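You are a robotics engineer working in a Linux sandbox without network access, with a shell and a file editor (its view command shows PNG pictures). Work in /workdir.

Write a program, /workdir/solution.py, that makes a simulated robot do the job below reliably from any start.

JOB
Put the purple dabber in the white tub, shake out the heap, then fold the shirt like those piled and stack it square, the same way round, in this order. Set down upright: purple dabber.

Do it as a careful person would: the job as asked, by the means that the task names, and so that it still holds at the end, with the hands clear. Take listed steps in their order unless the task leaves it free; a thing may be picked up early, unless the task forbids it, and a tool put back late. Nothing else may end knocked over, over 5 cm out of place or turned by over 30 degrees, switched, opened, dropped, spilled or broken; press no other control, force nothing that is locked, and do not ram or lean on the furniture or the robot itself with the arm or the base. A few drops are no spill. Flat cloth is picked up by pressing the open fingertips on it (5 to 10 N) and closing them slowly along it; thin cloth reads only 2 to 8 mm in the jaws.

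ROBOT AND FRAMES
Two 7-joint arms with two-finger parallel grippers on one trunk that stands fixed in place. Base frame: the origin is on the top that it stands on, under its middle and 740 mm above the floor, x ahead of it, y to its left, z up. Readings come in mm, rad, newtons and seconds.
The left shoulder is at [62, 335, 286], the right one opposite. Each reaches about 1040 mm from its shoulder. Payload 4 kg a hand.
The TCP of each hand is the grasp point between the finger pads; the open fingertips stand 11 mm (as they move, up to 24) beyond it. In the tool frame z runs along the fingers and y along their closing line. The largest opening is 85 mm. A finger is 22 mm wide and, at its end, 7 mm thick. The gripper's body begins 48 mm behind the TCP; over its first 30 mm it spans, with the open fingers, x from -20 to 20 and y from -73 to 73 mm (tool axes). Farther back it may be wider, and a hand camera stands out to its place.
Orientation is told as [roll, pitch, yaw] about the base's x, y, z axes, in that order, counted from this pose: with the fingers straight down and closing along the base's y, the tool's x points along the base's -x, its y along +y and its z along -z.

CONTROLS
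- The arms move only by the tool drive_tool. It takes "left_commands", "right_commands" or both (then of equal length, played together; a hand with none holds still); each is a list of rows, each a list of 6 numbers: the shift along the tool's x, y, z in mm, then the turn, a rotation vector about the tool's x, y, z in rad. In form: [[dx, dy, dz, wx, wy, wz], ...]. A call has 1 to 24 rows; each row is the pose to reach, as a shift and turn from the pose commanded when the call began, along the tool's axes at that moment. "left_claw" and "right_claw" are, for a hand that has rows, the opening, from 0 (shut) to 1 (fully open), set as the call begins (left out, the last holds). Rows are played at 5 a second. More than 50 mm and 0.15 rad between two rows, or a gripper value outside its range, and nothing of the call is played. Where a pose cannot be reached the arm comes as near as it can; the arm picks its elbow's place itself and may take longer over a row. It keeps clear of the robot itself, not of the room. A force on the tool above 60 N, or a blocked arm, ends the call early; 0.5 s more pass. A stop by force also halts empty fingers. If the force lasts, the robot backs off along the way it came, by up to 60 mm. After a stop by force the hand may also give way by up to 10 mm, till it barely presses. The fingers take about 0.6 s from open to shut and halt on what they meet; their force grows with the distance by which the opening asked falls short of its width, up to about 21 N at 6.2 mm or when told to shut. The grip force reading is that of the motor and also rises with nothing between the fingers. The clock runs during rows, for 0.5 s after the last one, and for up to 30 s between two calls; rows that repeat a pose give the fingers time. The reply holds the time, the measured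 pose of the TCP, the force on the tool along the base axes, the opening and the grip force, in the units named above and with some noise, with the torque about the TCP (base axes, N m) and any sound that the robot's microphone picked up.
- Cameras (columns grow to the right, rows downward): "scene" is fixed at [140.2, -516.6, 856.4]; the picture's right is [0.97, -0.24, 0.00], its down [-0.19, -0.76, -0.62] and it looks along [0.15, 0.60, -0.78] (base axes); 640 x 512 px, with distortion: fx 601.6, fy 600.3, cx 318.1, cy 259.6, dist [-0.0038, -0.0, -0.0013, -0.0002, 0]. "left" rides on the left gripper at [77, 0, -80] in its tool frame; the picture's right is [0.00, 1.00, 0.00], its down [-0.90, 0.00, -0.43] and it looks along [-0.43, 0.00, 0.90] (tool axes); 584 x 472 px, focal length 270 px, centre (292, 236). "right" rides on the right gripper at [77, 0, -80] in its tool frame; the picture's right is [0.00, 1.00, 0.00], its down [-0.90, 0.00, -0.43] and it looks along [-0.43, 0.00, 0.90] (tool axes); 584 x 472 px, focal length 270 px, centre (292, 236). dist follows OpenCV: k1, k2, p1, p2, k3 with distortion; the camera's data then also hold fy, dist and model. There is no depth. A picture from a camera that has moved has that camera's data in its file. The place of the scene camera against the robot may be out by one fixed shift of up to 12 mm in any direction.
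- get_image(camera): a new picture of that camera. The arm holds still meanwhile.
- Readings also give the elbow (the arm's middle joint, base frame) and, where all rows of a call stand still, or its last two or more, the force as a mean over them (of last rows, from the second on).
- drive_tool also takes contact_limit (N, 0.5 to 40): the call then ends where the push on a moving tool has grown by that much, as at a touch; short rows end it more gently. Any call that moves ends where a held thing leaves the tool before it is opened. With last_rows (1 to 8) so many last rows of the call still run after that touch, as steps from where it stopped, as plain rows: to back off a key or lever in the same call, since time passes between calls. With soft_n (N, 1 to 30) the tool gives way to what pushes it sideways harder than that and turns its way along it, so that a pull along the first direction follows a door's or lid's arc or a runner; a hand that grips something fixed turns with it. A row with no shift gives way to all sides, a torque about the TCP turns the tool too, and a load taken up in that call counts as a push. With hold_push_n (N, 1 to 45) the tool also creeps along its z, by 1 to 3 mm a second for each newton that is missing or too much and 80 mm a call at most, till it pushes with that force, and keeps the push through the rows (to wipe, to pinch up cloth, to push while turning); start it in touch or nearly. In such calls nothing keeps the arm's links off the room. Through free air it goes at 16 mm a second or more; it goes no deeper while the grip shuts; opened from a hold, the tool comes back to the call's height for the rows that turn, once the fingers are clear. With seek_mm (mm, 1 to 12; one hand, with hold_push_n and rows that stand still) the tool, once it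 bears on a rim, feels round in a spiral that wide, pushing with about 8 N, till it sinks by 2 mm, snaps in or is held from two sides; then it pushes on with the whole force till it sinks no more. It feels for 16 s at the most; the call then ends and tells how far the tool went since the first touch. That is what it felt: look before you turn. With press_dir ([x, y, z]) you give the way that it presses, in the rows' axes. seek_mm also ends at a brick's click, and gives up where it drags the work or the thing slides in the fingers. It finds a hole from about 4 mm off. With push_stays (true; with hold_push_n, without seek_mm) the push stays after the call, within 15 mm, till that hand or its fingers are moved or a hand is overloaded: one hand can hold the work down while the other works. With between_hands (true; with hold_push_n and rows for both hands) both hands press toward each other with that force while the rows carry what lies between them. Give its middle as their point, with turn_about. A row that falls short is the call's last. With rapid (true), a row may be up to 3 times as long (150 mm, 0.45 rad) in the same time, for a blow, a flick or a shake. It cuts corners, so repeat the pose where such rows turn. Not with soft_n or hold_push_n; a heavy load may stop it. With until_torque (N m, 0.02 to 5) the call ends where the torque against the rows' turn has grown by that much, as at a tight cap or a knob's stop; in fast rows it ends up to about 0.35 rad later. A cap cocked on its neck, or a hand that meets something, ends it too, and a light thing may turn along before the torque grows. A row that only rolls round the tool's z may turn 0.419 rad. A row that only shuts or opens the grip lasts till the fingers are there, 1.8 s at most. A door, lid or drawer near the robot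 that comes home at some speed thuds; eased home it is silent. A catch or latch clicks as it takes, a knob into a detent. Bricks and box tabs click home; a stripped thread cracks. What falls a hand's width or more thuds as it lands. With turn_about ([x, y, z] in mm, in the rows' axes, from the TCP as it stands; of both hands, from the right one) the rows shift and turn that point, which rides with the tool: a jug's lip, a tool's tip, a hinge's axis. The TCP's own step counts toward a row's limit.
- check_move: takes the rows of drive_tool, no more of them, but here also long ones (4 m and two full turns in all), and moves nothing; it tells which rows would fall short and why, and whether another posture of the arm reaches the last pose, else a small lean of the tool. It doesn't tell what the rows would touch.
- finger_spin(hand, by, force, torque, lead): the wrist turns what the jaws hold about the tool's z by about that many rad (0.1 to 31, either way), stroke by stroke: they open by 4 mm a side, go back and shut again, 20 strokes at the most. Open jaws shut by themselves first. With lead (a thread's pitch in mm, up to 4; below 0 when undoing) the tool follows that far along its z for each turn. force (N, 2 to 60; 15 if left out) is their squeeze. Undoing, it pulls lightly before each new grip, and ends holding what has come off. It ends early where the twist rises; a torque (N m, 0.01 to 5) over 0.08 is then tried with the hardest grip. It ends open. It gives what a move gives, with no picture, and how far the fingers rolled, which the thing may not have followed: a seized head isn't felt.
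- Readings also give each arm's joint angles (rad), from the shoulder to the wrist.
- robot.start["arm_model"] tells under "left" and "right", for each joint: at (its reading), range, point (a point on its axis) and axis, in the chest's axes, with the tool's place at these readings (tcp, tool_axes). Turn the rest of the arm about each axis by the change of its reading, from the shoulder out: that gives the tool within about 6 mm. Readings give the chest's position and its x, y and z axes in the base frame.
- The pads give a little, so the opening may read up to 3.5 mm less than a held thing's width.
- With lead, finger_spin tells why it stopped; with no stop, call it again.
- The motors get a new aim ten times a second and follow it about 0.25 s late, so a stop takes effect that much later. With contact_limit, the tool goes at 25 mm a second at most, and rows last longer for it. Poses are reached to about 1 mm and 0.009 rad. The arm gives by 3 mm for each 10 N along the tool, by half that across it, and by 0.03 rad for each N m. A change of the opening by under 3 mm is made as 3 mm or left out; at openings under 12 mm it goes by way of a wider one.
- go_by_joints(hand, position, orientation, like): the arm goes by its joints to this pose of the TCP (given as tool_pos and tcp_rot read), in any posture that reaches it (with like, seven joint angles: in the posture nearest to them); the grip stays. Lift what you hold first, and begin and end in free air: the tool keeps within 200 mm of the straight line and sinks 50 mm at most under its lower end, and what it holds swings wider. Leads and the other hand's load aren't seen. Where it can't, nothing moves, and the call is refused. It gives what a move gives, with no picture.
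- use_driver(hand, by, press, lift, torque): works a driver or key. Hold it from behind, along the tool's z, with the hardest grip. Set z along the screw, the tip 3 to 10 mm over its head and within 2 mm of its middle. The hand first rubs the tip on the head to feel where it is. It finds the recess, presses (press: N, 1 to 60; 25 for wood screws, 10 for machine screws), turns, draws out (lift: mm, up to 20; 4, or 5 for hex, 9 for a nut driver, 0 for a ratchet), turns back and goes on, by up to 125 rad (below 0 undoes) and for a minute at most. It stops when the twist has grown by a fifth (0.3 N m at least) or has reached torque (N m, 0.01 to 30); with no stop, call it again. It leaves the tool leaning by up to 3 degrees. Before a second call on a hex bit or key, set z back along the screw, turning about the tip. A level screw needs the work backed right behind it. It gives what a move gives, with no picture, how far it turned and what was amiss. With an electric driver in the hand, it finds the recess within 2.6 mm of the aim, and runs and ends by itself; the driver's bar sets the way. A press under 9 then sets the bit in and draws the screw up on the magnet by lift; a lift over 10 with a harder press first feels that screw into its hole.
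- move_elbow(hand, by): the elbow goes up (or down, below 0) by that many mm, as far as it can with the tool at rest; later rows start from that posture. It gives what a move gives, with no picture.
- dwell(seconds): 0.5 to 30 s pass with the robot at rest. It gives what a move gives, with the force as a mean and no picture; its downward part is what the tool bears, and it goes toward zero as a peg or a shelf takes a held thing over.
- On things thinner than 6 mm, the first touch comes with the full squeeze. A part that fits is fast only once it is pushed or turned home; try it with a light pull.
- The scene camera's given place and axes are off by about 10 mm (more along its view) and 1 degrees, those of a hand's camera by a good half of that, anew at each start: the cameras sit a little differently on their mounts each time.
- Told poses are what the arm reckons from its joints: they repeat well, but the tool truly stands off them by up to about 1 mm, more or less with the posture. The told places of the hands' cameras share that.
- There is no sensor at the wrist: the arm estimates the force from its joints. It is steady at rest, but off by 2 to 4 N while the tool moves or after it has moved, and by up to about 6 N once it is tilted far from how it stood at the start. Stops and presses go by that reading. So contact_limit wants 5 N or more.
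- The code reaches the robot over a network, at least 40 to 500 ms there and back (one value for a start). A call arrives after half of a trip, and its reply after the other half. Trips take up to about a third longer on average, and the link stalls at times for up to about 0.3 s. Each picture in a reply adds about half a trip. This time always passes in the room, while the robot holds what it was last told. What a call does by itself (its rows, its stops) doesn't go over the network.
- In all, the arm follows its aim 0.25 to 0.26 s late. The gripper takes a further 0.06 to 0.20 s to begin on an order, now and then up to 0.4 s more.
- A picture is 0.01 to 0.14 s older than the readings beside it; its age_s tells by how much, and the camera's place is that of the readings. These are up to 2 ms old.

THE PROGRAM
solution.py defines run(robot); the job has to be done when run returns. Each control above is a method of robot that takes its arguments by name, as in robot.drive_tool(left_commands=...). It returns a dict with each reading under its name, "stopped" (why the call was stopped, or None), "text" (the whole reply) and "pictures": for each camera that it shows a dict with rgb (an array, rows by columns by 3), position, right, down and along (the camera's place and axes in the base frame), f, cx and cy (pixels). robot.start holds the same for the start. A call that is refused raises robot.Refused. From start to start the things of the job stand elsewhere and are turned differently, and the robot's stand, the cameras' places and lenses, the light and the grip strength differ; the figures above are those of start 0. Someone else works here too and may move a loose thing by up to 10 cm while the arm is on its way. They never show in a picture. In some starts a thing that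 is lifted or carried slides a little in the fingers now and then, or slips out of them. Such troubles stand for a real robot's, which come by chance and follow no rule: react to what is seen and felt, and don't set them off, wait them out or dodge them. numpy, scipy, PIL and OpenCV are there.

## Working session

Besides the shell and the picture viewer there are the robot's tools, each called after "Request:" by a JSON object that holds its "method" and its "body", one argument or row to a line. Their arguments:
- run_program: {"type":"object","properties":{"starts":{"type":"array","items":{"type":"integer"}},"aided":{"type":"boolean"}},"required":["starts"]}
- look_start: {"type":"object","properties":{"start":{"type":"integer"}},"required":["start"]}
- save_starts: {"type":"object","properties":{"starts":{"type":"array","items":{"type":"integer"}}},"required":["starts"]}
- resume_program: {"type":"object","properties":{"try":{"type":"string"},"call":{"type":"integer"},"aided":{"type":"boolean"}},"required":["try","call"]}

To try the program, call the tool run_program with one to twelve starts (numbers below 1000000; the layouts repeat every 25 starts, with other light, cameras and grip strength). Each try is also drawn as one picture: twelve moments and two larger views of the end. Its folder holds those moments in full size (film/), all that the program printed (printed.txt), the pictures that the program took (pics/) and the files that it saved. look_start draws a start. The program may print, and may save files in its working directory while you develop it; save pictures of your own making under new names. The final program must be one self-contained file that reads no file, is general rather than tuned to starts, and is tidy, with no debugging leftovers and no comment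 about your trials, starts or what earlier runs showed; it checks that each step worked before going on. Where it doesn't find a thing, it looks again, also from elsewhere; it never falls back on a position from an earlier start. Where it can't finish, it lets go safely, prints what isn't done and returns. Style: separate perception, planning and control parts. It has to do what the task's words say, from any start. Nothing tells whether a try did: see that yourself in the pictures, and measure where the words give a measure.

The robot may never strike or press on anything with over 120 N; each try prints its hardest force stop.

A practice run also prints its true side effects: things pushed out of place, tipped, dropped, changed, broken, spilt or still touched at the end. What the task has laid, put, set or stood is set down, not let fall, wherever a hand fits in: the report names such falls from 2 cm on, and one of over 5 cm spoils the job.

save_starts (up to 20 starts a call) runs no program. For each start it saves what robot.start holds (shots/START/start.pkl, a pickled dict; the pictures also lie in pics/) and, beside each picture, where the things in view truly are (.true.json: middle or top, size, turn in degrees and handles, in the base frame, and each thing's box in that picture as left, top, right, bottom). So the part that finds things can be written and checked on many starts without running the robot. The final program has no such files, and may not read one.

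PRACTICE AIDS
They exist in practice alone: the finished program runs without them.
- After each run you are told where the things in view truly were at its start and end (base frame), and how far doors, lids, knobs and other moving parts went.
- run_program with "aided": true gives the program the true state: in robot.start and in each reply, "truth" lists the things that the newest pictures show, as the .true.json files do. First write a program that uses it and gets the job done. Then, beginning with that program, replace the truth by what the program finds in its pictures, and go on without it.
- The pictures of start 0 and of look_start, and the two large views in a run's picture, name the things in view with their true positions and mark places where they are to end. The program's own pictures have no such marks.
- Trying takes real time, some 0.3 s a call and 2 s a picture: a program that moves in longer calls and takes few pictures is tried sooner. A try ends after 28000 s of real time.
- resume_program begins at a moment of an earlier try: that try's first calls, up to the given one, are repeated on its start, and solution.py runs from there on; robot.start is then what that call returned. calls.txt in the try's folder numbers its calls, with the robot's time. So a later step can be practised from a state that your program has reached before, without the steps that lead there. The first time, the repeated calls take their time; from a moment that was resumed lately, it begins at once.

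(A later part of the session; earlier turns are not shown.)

```bash
cd /workdir && cat src/e_job.py dev/log.py dev/build.sh
```

```text
class Job:
    """The steps of the job; each looks before it acts and checks what came of it."""

    def __init__(self, robot):
        self.rig = Rig(robot)
        self.table = self.tub = self.pile = self.dabber = self.shirt = None
        self.free_place = None

    # Finding things

    @property
    def tray(self):
        return Block(self.pile.frame, tuple(side + 2 * TRAY_BORDER for side in self.pile.size), self.pile.top)

    def locate(self, name, find, guess, z, distance, headings=range(-180, 180, 30)):
        """Look at a thing from above: where it should be, and failing that all over the table."""
        search = [vec(340, y) for y in (0, -560, 560, -250, 250)]
        aim, thing = guess, None
        for _ in range(9):
            if aim is None and not search:
                break
            view = self.rig.look(search.pop(0), 0, 560, (0,)) if aim is None else self.rig.look(aim, z, distance, headings)
            thing = find(view)
            if thing is not None and aim is not None:
                if length(thing.place - aim) < (15 if thing.cut and distance > 600 else 0 if thing.cut else 0.25 * distance):
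                    return thing
                distance = min(distance * 1.2, 620) if thing.cut else distance
            aim = None if thing is None else thing.place
        raise Unfinished(f"the {name} was not found")

    def survey(self):
        for hand, y in zip(HANDS, (300, -300)):
            self.rig.swing_to(hand, pose((400, y), 396, 0))
        views = [self.rig.picture(hand) for hand in HANDS]
        self.table = find_table(views)

        def first(name, find, z, distance):
            seen = sorted(filter(None, map(find, views)), key=lambda thing: thing.cut)
            if seen and not seen[0].cut:
                return seen[0]
            return self.locate(name, find, seen[0].place if seen else None, z, distance)

        self.pile = first("pile", find_pile, PILE_HEIGHT, 380)
        self.shirt = first("shirt", lambda view: find_shirt(view, 20), 0, 420)
        self.tub = first("tub", find_tub, TUB_HEIGHT, 300)
        self.dabber = first("purple dabber", find_dabber, 25, 260)
        self.rig.blocks = [self.tub, self.tray]

    def see_tub(self):
        """Look at the tub and return the view."""
        views = []

        def find(view):
            views.append(view)
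            return find_tub(view, self.tub.place) or find_tub(view)

        self.tub = self.locate("tub", find, self.tub.place, TUB_HEIGHT, 280)
        self.rig.blocks = [self.tub, self.tray]
        return views[-1]

    def see_pile(self):
        self.pile = self.locate("pile", find_pile, self.pile.place, PILE_HEIGHT, 360)
        self.rig.blocks = [self.tub, self.tray]

    def see_shirt(self, guess, heading, z, distance):
        headings = [wrap(heading + turn) for turn in (0, 90, 180, 270)]
        self.shirt = self.locate("shirt", lambda view: find_shirt(view, z), guess, z, distance, headings)
        return self.shirt

    # The dabber

    def place_in_tub(self, view):
        """The place for the dabber, away from the one that is there, and the direction in which the jaws have room."""
        other = find_in_tub(view, self.tub)
        if other is None:
            return self.tub.place, self.tub.frame.heading
        away = bearing(self.tub.place - other)
        return self.tub.place + np.clip(56 - length(self.tub.place - other), 0, 26) * unit(away), away + 90

    def put_dabber_in_tub(self):
        for _ in range(5):
            view = self.see_tub()
            seen = find_dabber(view)
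            if seen is not None and seen.lying is None and self.tub.distance(seen.place) < -DABBER_WIDTH / 2 + 3:
                return
            try:
                self.move_dabber(*self.place_in_tub(view))
            except Interrupted:
                self.rig.let_go(60)
        raise Unfinished("the purple dabber does not stand in the tub")

    def move_dabber(self, goal, jaws):
        rig = self.rig
        self.dabber = self.locate("purple dabber", find_dabber, self.dabber.place, 25, 260)
        hand, first, last, lean = plan_dabber_grip(rig.now, self.dabber, goal, jaws, rig.blocks)
        k = HANDS.index(hand)

        def station(place, z, heading):
            return alone(hand, pose(place, z, heading, lean * unit(heading)), rig.now, place)

        # It may be moved while the hand comes, so the hand goes down only when it is still right below.
        for _ in range(4):
            place = self.dabber.place
            rig.travel(station(place, DABBER_HEIGHT + 20, first), FULL_OPENING)
            seen = find_dabber(rig.picture(hand))
            if seen is None or seen.lying is not None:
                raise Interrupted("the dabber is not under the hand")
            self.dabber = seen
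            if length(seen.place - place) < 8:
                break
        else:
            raise Interrupted("the dabber keeps moving")
        rig.drive([station(seen.place, z, first) for z in (DABBER_HEIGHT + 12, KNOB_GRIP_HEIGHT)], np.where(np.arange(2) == k, 60, FULL_OPENING))
        rig.set_jaws(np.where(np.arange(2) == k, 0, FULL_OPENING))
        if not 12 < rig.widths()[k] < DABBER_WIDTH + 4:
            raise Interrupted("the dabber is not in the jaws")
        places, lifts = plan_low_way(seen.place, goal, [*rig.blocks, self.shirt.block(HEAP_HEIGHT)])
        lifts[-1] = min(lifts[-1], self.tub.top + 14)
        way = [station(place, KNOB_GRIP_HEIGHT + lift, heading)
               for place, lift, heading in zip(places, lifts, np.linspace(first, last, len(places)))]
        self.dabber = Dabber((seen.place + goal) / 2)
        rig.drive(way, step=35)
        self.dabber = Dabber(goal)
        rest = KNOB_GRIP_HEIGHT + TUB_FLOOR
        rig.drive([station(goal, rest + 22, last)])
        for limit in (7, 12):
            if rig.now[k, 2] > rest + 2:
                rig.drive([station(goal, rest - 2, last)], step=3, contact_limit=limit)
        rig.let_go(np.where(np.arange(2) == k, 44, FULL_OPENING))

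    # The shirt

    def shake(self, hold, hang):
        rig = self.rig
        high, low = rig.now, plan_carry(rig.now, hold, [hang, hang - bar((0, 0), 90, 0, 0)], rig.blocks)[-1]
        rig.drive([low, high, low, high, high], step=140, rapid=True)

    def hang_by_corners(self):
        """Lift the shirt by two corners, stretch it, shake it and lay its lower part out."""
        rig = self.rig
        pinches = [corner_pinch(corner, 13, 90) for corner in far_corners(self.shirt)[0]]
        _, hold, station, way, place = plan_corner_hang(rig.now, pinches, self.table, self.tub, self.tray)
        rig.pinch(station, 42, 0)
        rig.carry(hold, way)
        rig.carry(hold, [way[-1], short_lay(place, SLEEVE_SPAN)[0]], contact_limit=7)
        lay = short_lay(place, length(rig.now[0, :2] - rig.now[1, :2]) - 8)
        self.shake(hold, lay[0])
        rig.carry(hold, lay)
        rig.let_go(42)
        return place.world((160, 0)), place.heading

    def hang_by_hem(self, corners):
        """Lift the shirt by its hem, shake it and lay it flat with its print up."""
        rig = self.rig
        outward = bearing(corners[1].place - corners[0].place) - 90
        pinches = [corner_pinch(Corner(corner.place, outward + turn, 90), 1.2 * HEM_INSET, 0)
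                   for corner, turn in zip(corners[::-1], (45, -45))]
        _, hold, station, way, lay = plan_hem_hang(rig.now, pinches, self.shirt.roof is None, self.table, self.tub,
                                                   self.tray, self.pile)
        rig.pinch(station, 36, 0)
        rig.carry(hold, way)
        self.shake(hold, lay[0])
        rig.carry(hold, lay)
        rig.let_go(42)
        return (lay[0][:2] + lay[-1][:2]) / 2, lay[0][3]

    def shake_out(self):
        """Get the shirt to lie flat with its print up; returns the frame at its hem."""
        self.see_shirt(self.shirt.place, 0, 8, 340)
        by_hem = False
        for _ in range(4):
            *corners, misfit = find_hem(self.shirt)
            log('hem', corners, misfit, 'roof', self.shirt.roof, 'area', self.shirt.area)
            if by_hem and misfit < 14 and self.shirt.roof is not None:
                frame = align(self.shirt, hem_frame(*corners), 230)
                return frame
            by_hem = misfit < 22
            place, heading = self.hang_by_hem(corners) if by_hem else self.hang_by_corners()
            self.see_shirt(place, heading, 3, 560 if by_hem else 500)
        raise Unfinished("the shirt does not lie flat")

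    def fold_under(self, frame, side):
        """Fold one side of the shirt, the left (1) or the right (-1), under its middle."""
        rig = self.rig
        pinches = []
        for end, across, inset in ((0, side * (FOLD_LINE + 1), 24), (1, side * (FOLD_LINE - 5), -22)):
            pinches.append(Pinch(frame.world((self.shirt.ends(frame, [across])[end][0] + inset, across)), frame.heading + 90))
        start = bar_between(*pinches[::side])
        bars = fold_under_bars(start)
        hold, station, _ = plan_hold(rig.now, *pinches[::side], bars[1::3], rig.blocks)
        rig.pinch(station, 36, -0.5)
        rig.carry(hold, [start, *bars], step=32)
        rig.let_go(40)

    def fold_sides(self, frame):
        report(self.shirt, frame)
        self.fold_under(frame, 1)
        self.see_shirt(frame.world((220, -50)), frame.heading, 4, 520)
        frame = align(self.shirt, frame, 380, (0, 1), -FOLD_LINE)
        report(self.shirt, frame)
        self.fold_under(frame, -1)
        self.see_pile()
        self.see_shirt(frame.world((220, 0)), frame.heading, 8, 500)
        frame = align(self.shirt, frame, 380)
        report(self.shirt, frame)
        return frame

    def stack(self, strip):
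        rig = self.rig
        packet_length = self.pile.size[0]
        along = strip.local(self.shirt.points)[:, 0].max() - packet_length - 8
        pinches = half_line_pinches(strip, along, np.ravel(self.shirt.sides(strip, vec(along))))
        start = bar_between(*pinches)
        lift, lay = stack_bars(start, self.pile, packet_length)
        hold, station, _ = plan_hold(rig.now, *pinches, lift[-1:] + lay[::2], rig.blocks)
        rig.pinch(station, 38, 0.5)
        rig.carry(hold, [start, *lift, lay[0]], step=38)
        rig.carry(hold, lay, step=30)
        rig.let_go(47)
        self.see_shirt(self.pile.place, self.pile.frame.heading, PILE_HEIGHT + 16, 420)
        report(self.shirt, Frame(self.pile.frame.world((packet_length / 2, 0)), self.pile.frame.heading + 180))


def run(robot):
    job = Job(robot)
    job.survey()
    log('survey', job.table, job.tub, job.pile, job.dabber, job.shirt.place)
    job.put_dabber_in_tub()
    job.stack(job.fold_sides(job.shake_out()))


# ---- development logging ----
import time, json, builtins, traceback
np.set_printoptions(precision=0, suppress=True, linewidth=200)
_LOG = open('log.txt', 'w'); _T = time.time(); _C = time.process_time()
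def log(*a):
    _LOG.write(' '.join(map(str, a)) + '\n'); _LOG.flush()
class _Spy:
    def __init__(s, robot): s.r = robot; s.Refused = robot.Refused; s.n = 0; s.start = robot.start
    def __getattr__(s, name):
        def call(**kw):
            s.n += 1
            rep = getattr(s.r, name)(**kw)
            who = '<'.join(f.name for f in traceback.extract_stack()[-2:-6:-1] if f.name not in ('drive', 'call'))
            if 'left_tool_pos' in rep:
                g = lambda v: ' '.join(f'{x:.0f}' for x in v)
                extra = [l for l in rep['text'].split('\n') if not l.startswith(('left_', 'right_', 'chest', 'clock', 'left joints', 'right joints'))]
                log(f"#{s.n} {who} t={rep['clock']} ({time.time()-_T:.0f}s cpu {time.process_time()-_C:.0f}) " + ' '.join(
                    f"{h[0].upper()}({g(rep[h+'_tool_pos'])}) w{rep[h+'_grip_width']} F({g(rep[h+'_force'])}) j3={rep[h+'_joint angles'][2]:.1f}" for h in HANDS), rep['stopped'] or '', extra or '')
            else:
                log(f"#{s.n} {who} {name} {kw}")
                for t in rep.get('truth') or []:
                    if t.get('name', '').startswith('yellow'): log('   truth', {k: v for k, v in t.items() if k not in ('name', 'box')}.__repr__().replace('.0', ''))
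            return rep
        return call
_run = run
def run(robot):
    spy = _Spy(robot)
    if 'left_tool_pos' not in robot.start: spy.start = spy.dwell(seconds=0.5)
    try: _run(spy)
    except Exception: log(traceback.format_exc()); builtins.print(traceback.format_exc()[-400:])
def report(o, frame):
    st = np.arange(10, 450, 30.0); st = st[st < frame.local(o.points)[:, 0].max()]
    log('frame', frame, 'area', round(o.area), 'cut', o.cut, 'roof', None if o.roof is None else frame.local(o.roof))
    log('   sides', *o.sides(frame, st)); log('   ends', *o.ends(frame, np.arange(-90, 91, 15)))
def _tell(name):
    f = globals()[name]
    def g(*a, **k):
        t = time.process_time(); r = f(*a, **k)
        log(f'  {name} {time.process_time()-t:.1f}s ->', ' '.join(repr(r).split())[:900]); return r
    globals()[name] = g
for _n in ('plan_dabber_grip', 'plan_corner_hang', 'plan_hem_hang', 'find_dabber', 'find_tub', 'find_pile', 'camera_shift'): _tell(_n)
#!/bin/bash
# build.sh job_file [nolog]
cd /workdir; cat src/a_head.py src/b_see.py src/c_plan.py src/d_act.py $1 > solution.py; [ "$2" = nolog ] || cat dev/log.py >> solution.py
```

```bash
cd /workdir && dev/build.sh src/e_job.py && python3 -c "import solution" && rm -f log.txt; ls
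```

```text
dev
pics
runs
shots
solution.py
src
start0
viz
```

Request:
{"method": "run_program", "body": {
  "starts": [0,1,2,3,4,5,7,10,13,14,20,22],
  "aided": true
}}

```text
start 0: the program ran to its end; ended at 97 s after 35 calls; force stops 0; side effects: none; picture: runs/025_start0/film.png
truly, at the start (base frame, mm): purple dabber middle [426.0, 232.0, 25.0], turned 113.0 degrees; dabber tub top [441.0, -231.0, 4.0], turned 102.0 degrees; yellow painting shirt middle [246.0, -223.0, 32.0], its own corners (two of the hem, then the upper outer ends) [[242.0, -174.0, 1.0], [267.0, -235.0, 1.0], [298.0, -294.0, 1.0], [184.0, -185.0, 1.0]], the middle of its top edge [270.0, -257.0, 34.0], 19% lying open; white tub middle [441.0, -231.0, 20.0], turned 102.0 degrees; orange dabber middle [405.0, -207.0, 29.0], turned 102.0 degrees
truly, at the end (base frame, mm): purple dabber middle [452.0, -238.0, 29.0], turned 97.0 degrees; dabber tub top [441.0, -231.0, 4.0], turned 102.0 degrees; yellow painting shirt middle [229.0, 10.0, 13.0], its own corners (two of the hem, then the upper outer ends) [[302.0, 196.0, 5.0], [425.0, -67.0, 12.0], [234.0, -164.0, 1.0], [104.0, 140.0, 17.0]], the middle of its top edge [169.0, -53.0, 2.0], 56% lying open; orange dabber middle [405.0, -207.0, 29.0], turned 102.0 degrees; white tub middle [441.0, -231.0, 20.0], turned 102.0 degrees

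    ~~~~~~~~~~~^^^^^^^^^^^^^^^^^^^^^^^^^^^^^^^^^^^^^^^^^^^^^^^^
  File "solution.py", line 908, in travel
    self.drive(plan_travel(self.now, goal, self.blocks), opening)
    ~~~~~~~~~~^^^^^^^^^^^^^^^^^^^^^^^^^^^^^^^^^^^^^^^^^^^^^^^^^^^
  File "solution.py", line 901, in drive
    raise Interrupted(stopped or "an arm fell short of its pose")
<run_path>.Interrupted: an arm fell short of its pose

start 1: the program ran to its end; ended at 21 s after 5 calls; force stops 0; side effects: none; picture: runs/025_start1/film.png
truly, at the start (base frame, mm): purple dabber middle [442.0, 99.0, 25.0], turned 70.0 degrees; dabber tub top [460.0, -304.0, 4.0], turned 111.0 degrees; yellow painting shirt middle [232.0, -318.0, 32.0], its own corners (two of the hem, then the upper outer ends) [[254.0, -274.0, 1.0], [244.0, -339.0, 1.0], [238.0, -405.0, 1.0], [199.0, -252.0, 1.0]], the middle of its top edge [234.0, -359.0, 34.0], 19% lying open; orange dabber middle [420.0, -286.0, 29.0], turned 111.0 degrees; white tub middle [460.0, -304.0, 20.0], turned 111.0 degrees
truly, at the end (base frame, mm): purple dabber middle [442.0, 99.0, 25.0], turned 70.0 degrees; dabber tub top [460.0, -304.0, 4.0], turned 111.0 degrees; yellow painting shirt middle [232.0, -318.0, 32.0], its own corners (two of the hem, then the upper outer ends) [[254.0, -274.0, 1.0], [244.0, -339.0, 1.0], [238.0, -405.0, 1.0], [199.0, -252.0, 1.0]], the middle of its top edge [234.0, -359.0, 34.0], 19% lying open; folded blue painting shirt middle [372.0, 306.0, 35.0], turned 90.0 degrees; folded red painting shirt middle [366.0, 306.0, 14.0], turned 89.0 degrees; shirt tray middle [369.0, 304.0, 7.0], turned 89.0 degrees; orange dabber middle [420.0, -286.0, 29.0], turned 111.0 degrees; white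 tub middle [460.0, -304.0, 20.0], turned 111.0 degrees
in travel
    self.drive(plan_travel(self.now, goal, self.blocks), opening)
    ~~~~~~~~~~^^^^^^^^^^^^^^^^^^^^^^^^^^^^^^^^^^^^^^^^^^^^^^^^^^^
  File "solution.py", line 901, in drive
    raise Interrupted(stopped or "an arm fell short of its pose")
<run_path>.Interrupted: stopped in row 10 (right hand): the arm was blocked (forearm on something outside); the commanded pose is now the measured one

start 2: the program ran to its end; ended at 200 s after 77 calls; force stops 0; side effects: none; picture: runs/025_start2/film.png
truly, at the start (base frame, mm): purple dabber middle [435.0, 203.0, 25.0], turned 84.0 degrees; dabber tub top [386.0, -290.0, 4.0], turned 96.0 degrees; yellow painting shirt middle [204.0, -195.0, 32.0], its own corners (two of the hem, then the upper outer ends) [[222.0, -150.0, 1.0], [217.0, -215.0, 1.0], [217.0, -282.0, 1.0], [166.0, -132.0, 1.0]], the middle of its top edge [209.0, -236.0, 34.0], 19% lying open; white tub middle [386.0, -290.0, 20.0], turned 96.0 degrees; orange dabber middle [352.0, -263.0, 29.0], turned 96.0 degrees
truly, at the end (base frame, mm): purple dabber middle [400.0, -301.0, 29.0], turned 60.0 degrees; dabber tub top [386.0, -290.0, 4.0], turned 96.0 degrees; yellow painting shirt middle [341.0, 409.0, 57.0], its own corners (two of the hem, then the upper outer ends) [[347.0, 299.0, 14.0], [253.0, 500.0, 26.0], [301.0, 371.0, 52.0], [292.0, 351.0, 59.0]], the middle of its top edge [227.0, 395.0, 47.0], 34% lying open; orange dabber middle [352.0, -263.0, 29.0], turned 96.0 degrees; folded blue painting shirt middle [321.0, 409.0, 35.0], turned 103.0 degrees; folded red painting shirt middle [314.0, 401.0, 14.0], turned 102.0 degrees; white tub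 middle [386.0, -290.0, 20.0], turned 96.0 degrees; shirt tray middle [319.0, 407.0, 7.0], turned 103.0 degrees

start 3: the program ran to its end; ended at 199 s after 73 calls; force stops 0; side effects: none; picture: runs/025_start3/film.png
truly, at the start (base frame, mm): purple dabber middle [463.0, 230.0, 25.0], turned 85.0 degrees; dabber tub top [454.0, -260.0, 4.0], turned 120.0 degrees; yellow painting shirt middle [197.0, -120.0, 32.0], its own corners (two of the hem, then the upper outer ends) [[225.0, -80.0, 1.0], [207.0, -143.0, 1.0], [193.0, -208.0, 1.0], [173.0, -51.0, 1.0]], the middle of its top edge [194.0, -162.0, 34.0], 19% lying open; orange dabber middle [412.0, -248.0, 29.0], turned 120.0 degrees; white tub middle [454.0, -260.0, 20.0], turned 120.0 degrees; folded blue painting shirt middle [385.0, 395.0, 35.0], turned 89.0 degrees
truly, at the end (base frame, mm): purple dabber middle [465.0, -266.0, 29.0], turned 83.0 degrees; dabber tub top [454.0, -260.0, 4.0], turned 120.0 degrees; yellow painting shirt middle [401.0, 392.0, 54.0], its own corners (two of the hem, then the upper outer ends) [[371.0, 266.0, 2.0], [371.0, 491.0, 15.0], [322.0, 394.0, 50.0], [349.0, 352.0, 53.0]], the middle of its top edge [281.0, 396.0, 47.0], 37% lying open; orange dabber middle [412.0, -248.0, 29.0], turned 120.0 degrees; white tub middle [454.0, -260.0, 20.0], turned 120.0 degrees; folded blue painting shirt middle [385.0, 395.0, 35.0], turned 89.0 degrees; folded red painting shirt middle [379.0, 396.0, 14.0], turned 88.0 degrees; shirt tray middle [382.0, 394.0, 7.0], turned 88.0 degrees

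start 4: the program ran to its end; ended at 61 s after 28 calls; force stops 0; side effects: none; picture: runs/025_start4/film.png
truly, at the start (base frame, mm): purple dabber middle [434.0, -284.0, 25.0], turned 106.0 degrees; dabber tub top [446.0, -738.0, 4.0], turned 68.0 degrees; yellow painting shirt middle [229.0, -641.0, 32.0], its own corners (two of the hem, then the upper outer ends) [[246.0, -595.0, 1.0], [243.0, -661.0, 1.0], [244.0, -727.0, 1.0], [189.0, -579.0, 1.0]], the middle of its top edge [235.0, -682.0, 34.0], 19% lying open; orange dabber middle [429.0, -697.0, 29.0], turned 68.0 degrees; white tub middle [446.0, -738.0, 20.0], turned 68.0 degrees; folded blue painting shirt middle [348.0, -67.0, 35.0], turned 117.0 degrees; folded red painting shirt middle [343.0, -66.0, 14.0], turned 116.0 degrees; shirt tray middle [346.0, -70.0, 7.0], turned 116.0 degrees
truly, at the end (base frame, mm): purple dabber middle [450.0, -752.0, 29.0], turned 68.0 degrees; dabber tub top [446.0, -738.0, 4.0], turned 68.0 degrees; yellow painting shirt middle [229.0, -641.0, 32.0], its own corners (two of the hem, then the upper outer ends) [[246.0, -595.0, 1.0], [243.0, -661.0, 1.0], [244.0, -727.0, 1.0], [189.0, -579.0, 1.0]], the middle of its top edge [235.0, -682.0, 34.0], 19% lying open; orange dabber middle [429.0, -697.0, 29.0], turned 68.0 degrees; white tub middle [446.0, -738.0, 20.0], turned 68.0 degrees
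 0)
    ~~~~~~~~~^^^^^^^^^^^^^^^^
  File "solution.py", line 927, in pinch
    self.drive([standing_on(station, z + height, opening) for height in (15, 0)])
    ~~~~~~~~~~^^^^^^^^^^^^^^^^^^^^^^^^^^^^^^^^^^^^^^^^^^^^^^^^^^^^^^^^^^^^^^^^^^^
  File "solution.py", line 901, in drive
    raise Interrupted(stopped or "an arm fell short of its pose")
<run_path>.Interrupted: an arm fell short of its pose

start 5: the program ran to its end; ended at 21 s after 5 calls; force stops 0; side effects: none; picture: runs/025_start5/film.png
truly, at the start (base frame, mm): purple dabber middle [441.0, 229.0, 25.0], turned 95.0 degrees; dabber tub top [449.0, -309.0, 4.0], turned 114.0 degrees; yellow painting shirt middle [204.0, -189.0, 32.0], its own corners (two of the hem, then the upper outer ends) [[228.0, -147.0, 1.0], [215.0, -211.0, 1.0], [207.0, -278.0, 1.0], [174.0, -123.0, 1.0]], the middle of its top edge [204.0, -231.0, 34.0], 19% lying open; white tub middle [449.0, -309.0, 20.0], turned 114.0 degrees; orange dabber middle [408.0, -293.0, 29.0], turned 114.0 degrees
truly, at the end (base frame, mm): purple dabber middle [441.0, 229.0, 25.0], turned 95.0 degrees; dabber tub top [449.0, -309.0, 4.0], turned 114.0 degrees; yellow painting shirt middle [204.0, -189.0, 32.0], its own corners (two of the hem, then the upper outer ends) [[228.0, -147.0, 1.0], [215.0, -211.0, 1.0], [207.0, -278.0, 1.0], [174.0, -123.0, 1.0]], the middle of its top edge [204.0, -231.0, 34.0], 19% lying open; folded blue painting shirt middle [319.0, 386.0, 35.0], turned 89.0 degrees; folded red painting shirt middle [312.0, 387.0, 14.0], turned 88.0 degrees; shirt tray middle [316.0, 385.0, 7.0], turned 88.0 degrees; orange dabber middle [408.0, -293.0, 29.0], turned 114.0 degrees
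in travel
    self.drive(plan_travel(self.now, goal, self.blocks), opening)
    ~~~~~~~~~~^^^^^^^^^^^^^^^^^^^^^^^^^^^^^^^^^^^^^^^^^^^^^^^^^^^
  File "solution.py", line 901, in drive
    raise Interrupted(stopped or "an arm fell short of its pose")
<run_path>.Interrupted: stopped in row 10 (right hand): the arm was blocked (forearm on something outside); the commanded pose is now the measured one

start 7: the program ran to its end; ended at 61 s after 22 calls; force stops 0; side effects: none; picture: runs/025_start7/film.png
truly, at the start (base frame, mm): purple dabber middle [359.0, 256.0, 25.0], turned 73.0 degrees; dabber tub top [396.0, -224.0, 4.0], turned 78.0 degrees; yellow painting shirt middle [165.0, -172.0, 32.0], its own corners (two of the hem, then the upper outer ends) [[169.0, -123.0, 1.0], [184.0, -187.0, 1.0], [204.0, -251.0, 1.0], [110.0, -123.0, 1.0]], the middle of its top edge [183.0, -209.0, 34.0], 19% lying open; white tub middle [396.0, -224.0, 20.0], turned 78.0 degrees; orange dabber middle [373.0, -187.0, 29.0], turned 78.0 degrees
truly, at the end (base frame, mm): purple dabber middle [408.0, -237.0, 29.0], turned 46.0 degrees; dabber tub top [396.0, -224.0, 4.0], turned 78.0 degrees; yellow painting shirt middle [165.0, -172.0, 32.0], its own corners (two of the hem, then the upper outer ends) [[169.0, -123.0, 1.0], [184.0, -187.0, 1.0], [204.0, -251.0, 1.0], [110.0, -123.0, 1.0]], the middle of its top edge [183.0, -209.0, 34.0], 19% lying open; orange dabber middle [373.0, -187.0, 29.0], turned 78.0 degrees; folded blue painting shirt middle [283.0, 477.0, 35.0], turned 82.0 degrees; folded red painting shirt middle [277.0, 484.0, 14.0], turned 81.0 degrees; shirt tray middle [280.0, 476.0, 7.0], turned 82.0 degrees; white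 tub middle [396.0, -224.0, 20.0], turned 78.0 degrees
in travel
    self.drive(plan_travel(self.now, goal, self.blocks), opening)
    ~~~~~~~~~~^^^^^^^^^^^^^^^^^^^^^^^^^^^^^^^^^^^^^^^^^^^^^^^^^^^
  File "solution.py", line 901, in drive
    raise Interrupted(stopped or "an arm fell short of its pose")
<run_path>.Interrupted: stopped in row 10 (right hand): the arm was blocked (forearm on something outside); the commanded pose is now the measured one

start 10: the program ran to its end; ended at 149 s after 47 calls; force stops 0; side effects: none; picture: runs/025_start10/film.png
truly, at the start (base frame, mm): purple dabber middle [419.0, -97.0, 25.0], turned 75.0 degrees; dabber tub top [396.0, -623.0, 4.0], turned 120.0 degrees; yellow painting shirt middle [248.0, -492.0, 32.0], its own corners (two of the hem, then the upper outer ends) [[280.0, -455.0, 1.0], [255.0, -516.0, 1.0], [235.0, -579.0, 1.0], [232.0, -421.0, 1.0]], the middle of its top edge [241.0, -533.0, 34.0], 19% lying open; orange dabber middle [353.0, -611.0, 29.0], turned 120.0 degrees; white tub middle [396.0, -623.0, 20.0], turned 120.0 degrees; folded blue painting shirt middle [334.0, 129.0, 35.0], turned 96.0 degrees; folded red painting shirt middle [325.0, 124.0, 14.0], turned 95.0 degrees; shirt tray middle [331.0, 127.0, 7.0], turned 95.0 degrees
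truly, at the end (base frame, mm): purple dabber middle [412.0, -628.0, 29.0], turned 74.0 degrees; dabber tub top [396.0, -623.0, 4.0], turned 120.0 degrees; yellow painting shirt middle [331.0, -329.0, 9.0], its own corners (two of the hem, then the upper outer ends) [[501.0, -153.0, 9.0], [192.0, -133.0, 2.0], [163.0, -452.0, 12.0], [499.0, -395.0, 7.0]], the middle of its top edge [278.0, -339.0, 16.0], 64% lying open; folded blue painting shirt middle [334.0, 129.0, 35.0], turned 96.0 degrees; folded red painting shirt middle [325.0, 124.0, 14.0], turned 95.0 degrees; shirt tray middle [331.0, 127.0, 7.0], turned 95.0 degrees

    ~~~~~~~~~~~^^^^^^^^^^^^^^^^^^^^^^^^^^^^^^^^^^^^^^^^^^^^^^^^
  File "solution.py", line 908, in travel
    self.drive(plan_travel(self.now, goal, self.blocks), opening)
    ~~~~~~~~~~^^^^^^^^^^^^^^^^^^^^^^^^^^^^^^^^^^^^^^^^^^^^^^^^^^^
  File "solution.py", line 901, in drive
    raise Interrupted(stopped or "an arm fell short of its pose")
<run_path>.Interrupted: an arm fell short of its pose

start 13: the program ran to its end; ended at 197 s after 74 calls; force stops 0; side effects: none; picture: runs/025_start13/film.png
truly, at the start (base frame, mm): purple dabber middle [451.0, 278.0, 25.0], turned 86.0 degrees; dabber tub top [445.0, -89.0, 4.0], turned 74.0 degrees; yellow painting shirt middle [220.0, -171.0, 32.0], its own corners (two of the hem, then the upper outer ends) [[231.0, -124.0, 1.0], [237.0, -189.0, 1.0], [248.0, -255.0, 1.0], [173.0, -116.0, 1.0]], the middle of its top edge [233.0, -211.0, 34.0], 19% lying open; white tub middle [445.0, -89.0, 20.0], turned 74.0 degrees; orange dabber middle [424.0, -50.0, 29.0], turned 74.0 degrees; folded blue painting shirt middle [334.0, 460.0, 35.0], turned 79.0 degrees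; folded red painting shirt middle [328.0, 466.0, 14.0], turned 78.0 degrees; shirt tray middle [330.0, 459.0, 7.0], turned 79.0 degrees
truly, at the end (base frame, mm): purple dabber middle [452.0, -105.0, 29.0], turned 56.0 degrees; dabber tub top [445.0, -89.0, 4.0], turned 74.0 degrees; yellow painting shirt middle [346.0, 477.0, 57.0], its own corners (two of the hem, then the upper outer ends) [[299.0, 358.0, 39.0], [328.0, 555.0, 21.0], [251.0, 524.0, 47.0], [278.0, 437.0, 52.0]], the middle of its top edge [243.0, 507.0, 47.0], 33% lying open; orange dabber middle [424.0, -50.0, 29.0], turned 74.0 degrees; white tub middle [445.0, -89.0, 20.0], turned 74.0 degrees; folded blue painting shirt middle [334.0, 460.0, 35.0], turned 79.0 degrees; folded red painting shirt middle [328.0, 466.0, 14.0], turned 78.0 degrees; shirt tray middle [330.0, 459.0, 7.0], turned 79.0 degrees

start 14: the program ran to its end; ended at 99 s after 49 calls; force stops 0; side effects: none; picture: runs/025_start14/film.png
truly, at the start (base frame, mm): purple dabber middle [346.0, 246.0, 25.0], turned 56.0 degrees; dabber tub top [330.0, -282.0, 4.0], turned 59.0 degrees; yellow painting shirt middle [106.0, -153.0, 32.0], its own corners (two of the hem, then the upper outer ends) [[105.0, -104.0, 1.0], [127.0, -166.0, 1.0], [153.0, -228.0, 1.0], [47.0, -110.0, 1.0]], the middle of its top edge [127.0, -189.0, 34.0], 19% lying open; orange dabber middle [319.0, -240.0, 29.0], turned 59.0 degrees; white tub middle [330.0, -282.0, 20.0], turned 59.0 degrees
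truly, at the end (base frame, mm): purple dabber middle [357.0, -19.0, 15.0], turned 11.0 degrees; dabber tub top [330.0, -282.0, 4.0], turned 59.0 degrees; yellow painting shirt middle [106.0, -153.0, 32.0], its own corners (two of the hem, then the upper outer ends) [[105.0, -104.0, 1.0], [127.0, -166.0, 1.0], [153.0, -228.0, 1.0], [47.0, -110.0, 1.0]], the middle of its top edge [127.0, -189.0, 34.0], 19% lying open; orange dabber middle [319.0, -240.0, 29.0], turned 59.0 degrees; folded blue painting shirt middle [282.0, 447.0, 35.0], turned 84.0 degrees; white tub middle [330.0, -282.0, 20.0], turned 59.0 degrees; folded red painting shirt middle [276.0, 451.0, 14.0], turned 83.0 degrees; shirt tray middle [279.0, 445.0, 7.0], turned 84.0 degrees
Traceback (most recent call last):
  File "solution.py", line 1199, in run
    try: _run(spy)
         ~~~~^^^^^
  File "solution.py", line 1167, in run
    job.put_dabber_in_tub()
    ~~~~~~~~~~~~~~~~~~~~~^^
  File "solution.py", line 1029, in put_dabber_in_tub
    raise Unfinished("the purple dabber does not stand in the tub")
<run_path>.Unfinished: the purple dabber does not stand in the tub

start 20: the program ran to its end; ended at 216 s after 74 calls; force stops 0; side effects: none; picture: runs/025_start20/film.png
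truly, at the start (base frame, mm): purple dabber middle [415.0, 199.0, 25.0], turned 81.0 degrees; dabber tub top [459.0, -176.0, 4.0], turned 103.0 degrees; yellow painting shirt middle [220.0, -208.0, 32.0], its own corners (two of the hem, then the upper outer ends) [[254.0, -173.0, 1.0], [225.0, -232.0, 1.0], [200.0, -294.0, 1.0], [208.0, -136.0, 1.0]], the middle of its top edge [209.0, -249.0, 34.0], 19% lying open; white tub middle [459.0, -176.0, 20.0], turned 103.0 degrees; orange dabber middle [421.0, -153.0, 29.0], turned 103.0 degrees; folded blue painting shirt middle [307.0, 424.0, 35.0], turned 81.0 degrees
truly, at the end (base frame, mm): purple dabber middle [472.0, -186.0, 29.0], turned 63.0 degrees; dabber tub top [459.0, -176.0, 4.0], turned 103.0 degrees; yellow painting shirt middle [303.0, 427.0, 52.0], its own corners (two of the hem, then the upper outer ends) [[315.0, 362.0, 50.0], [333.0, 529.0, 42.0], [250.0, 517.0, 51.0], [259.0, 387.0, 56.0]], the middle of its top edge [149.0, 431.0, 22.0], 42% lying open; orange dabber middle [421.0, -153.0, 29.0], turned 103.0 degrees; white tub middle [459.0, -176.0, 20.0], turned 103.0 degrees; folded blue painting shirt middle [307.0, 424.0, 35.0], turned 81.0 degrees; folded red painting shirt middle [301.0, 431.0, 14.0], turned 80.0 degrees; shirt tray middle [304.0, 423.0, 7.0], turned 81.0 degrees

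start 22: the program ran to its end; ended at 197 s after 69 calls; force stops 0; side effects: none; picture: runs/025_start22/film.png
truly, at the start (base frame, mm): purple dabber middle [391.0, 259.0, 25.0], turned 74.0 degrees; dabber tub top [407.0, -197.0, 4.0], turned 88.0 degrees; yellow painting shirt middle [203.0, -142.0, 32.0], its own corners (two of the hem, then the upper outer ends) [[207.0, -93.0, 1.0], [222.0, -157.0, 1.0], [243.0, -220.0, 1.0], [148.0, -94.0, 1.0]], the middle of its top edge [221.0, -179.0, 34.0], 19% lying open; orange dabber middle [377.0, -165.0, 29.0], turned 88.0 degrees; white tub middle [407.0, -197.0, 20.0], turned 88.0 degrees; folded blue painting shirt middle [325.0, 460.0, 35.0], turned 105.0 degrees; folded red painting shirt middle [318.0, 453.0, 14.0], turned 104.0 degrees; shirt tray middle [322.0, 458.0, 7.0], turned 104.0 degrees
truly, at the end (base frame, mm): purple dabber middle [419.0, -209.0, 29.0], turned 59.0 degrees; dabber tub top [407.0, -197.0, 4.0], turned 88.0 degrees; yellow painting shirt middle [283.0, 70.0, 6.0], its own corners (two of the hem, then the upper outer ends) [[195.0, -160.0, 14.0], [460.0, -90.0, 2.0], [494.0, 218.0, 10.0], [83.0, 132.0, 1.0]], the middle of its top edge [249.0, 264.0, 3.0], 87% lying open; white tub middle [407.0, -197.0, 20.0], turned 88.0 degrees; orange dabber middle [377.0, -165.0, 29.0], turned 88.0 degrees
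Traceback (most recent call last):
  File "solution.py", line 1199, in run
    try: _run(spy)
         ~~~~^^^^^
  File "solution.py", line 1168, in run
    job.stack(job.fold_sides(job.shake_out()))
                             ~~~~~~~~~~~~~^^
  File "solution.py", line 1119, in shake_out
    raise Unfinished("the shirt does not lie flat")
<run_path>.Unfinished: the shirt does not lie flat
```

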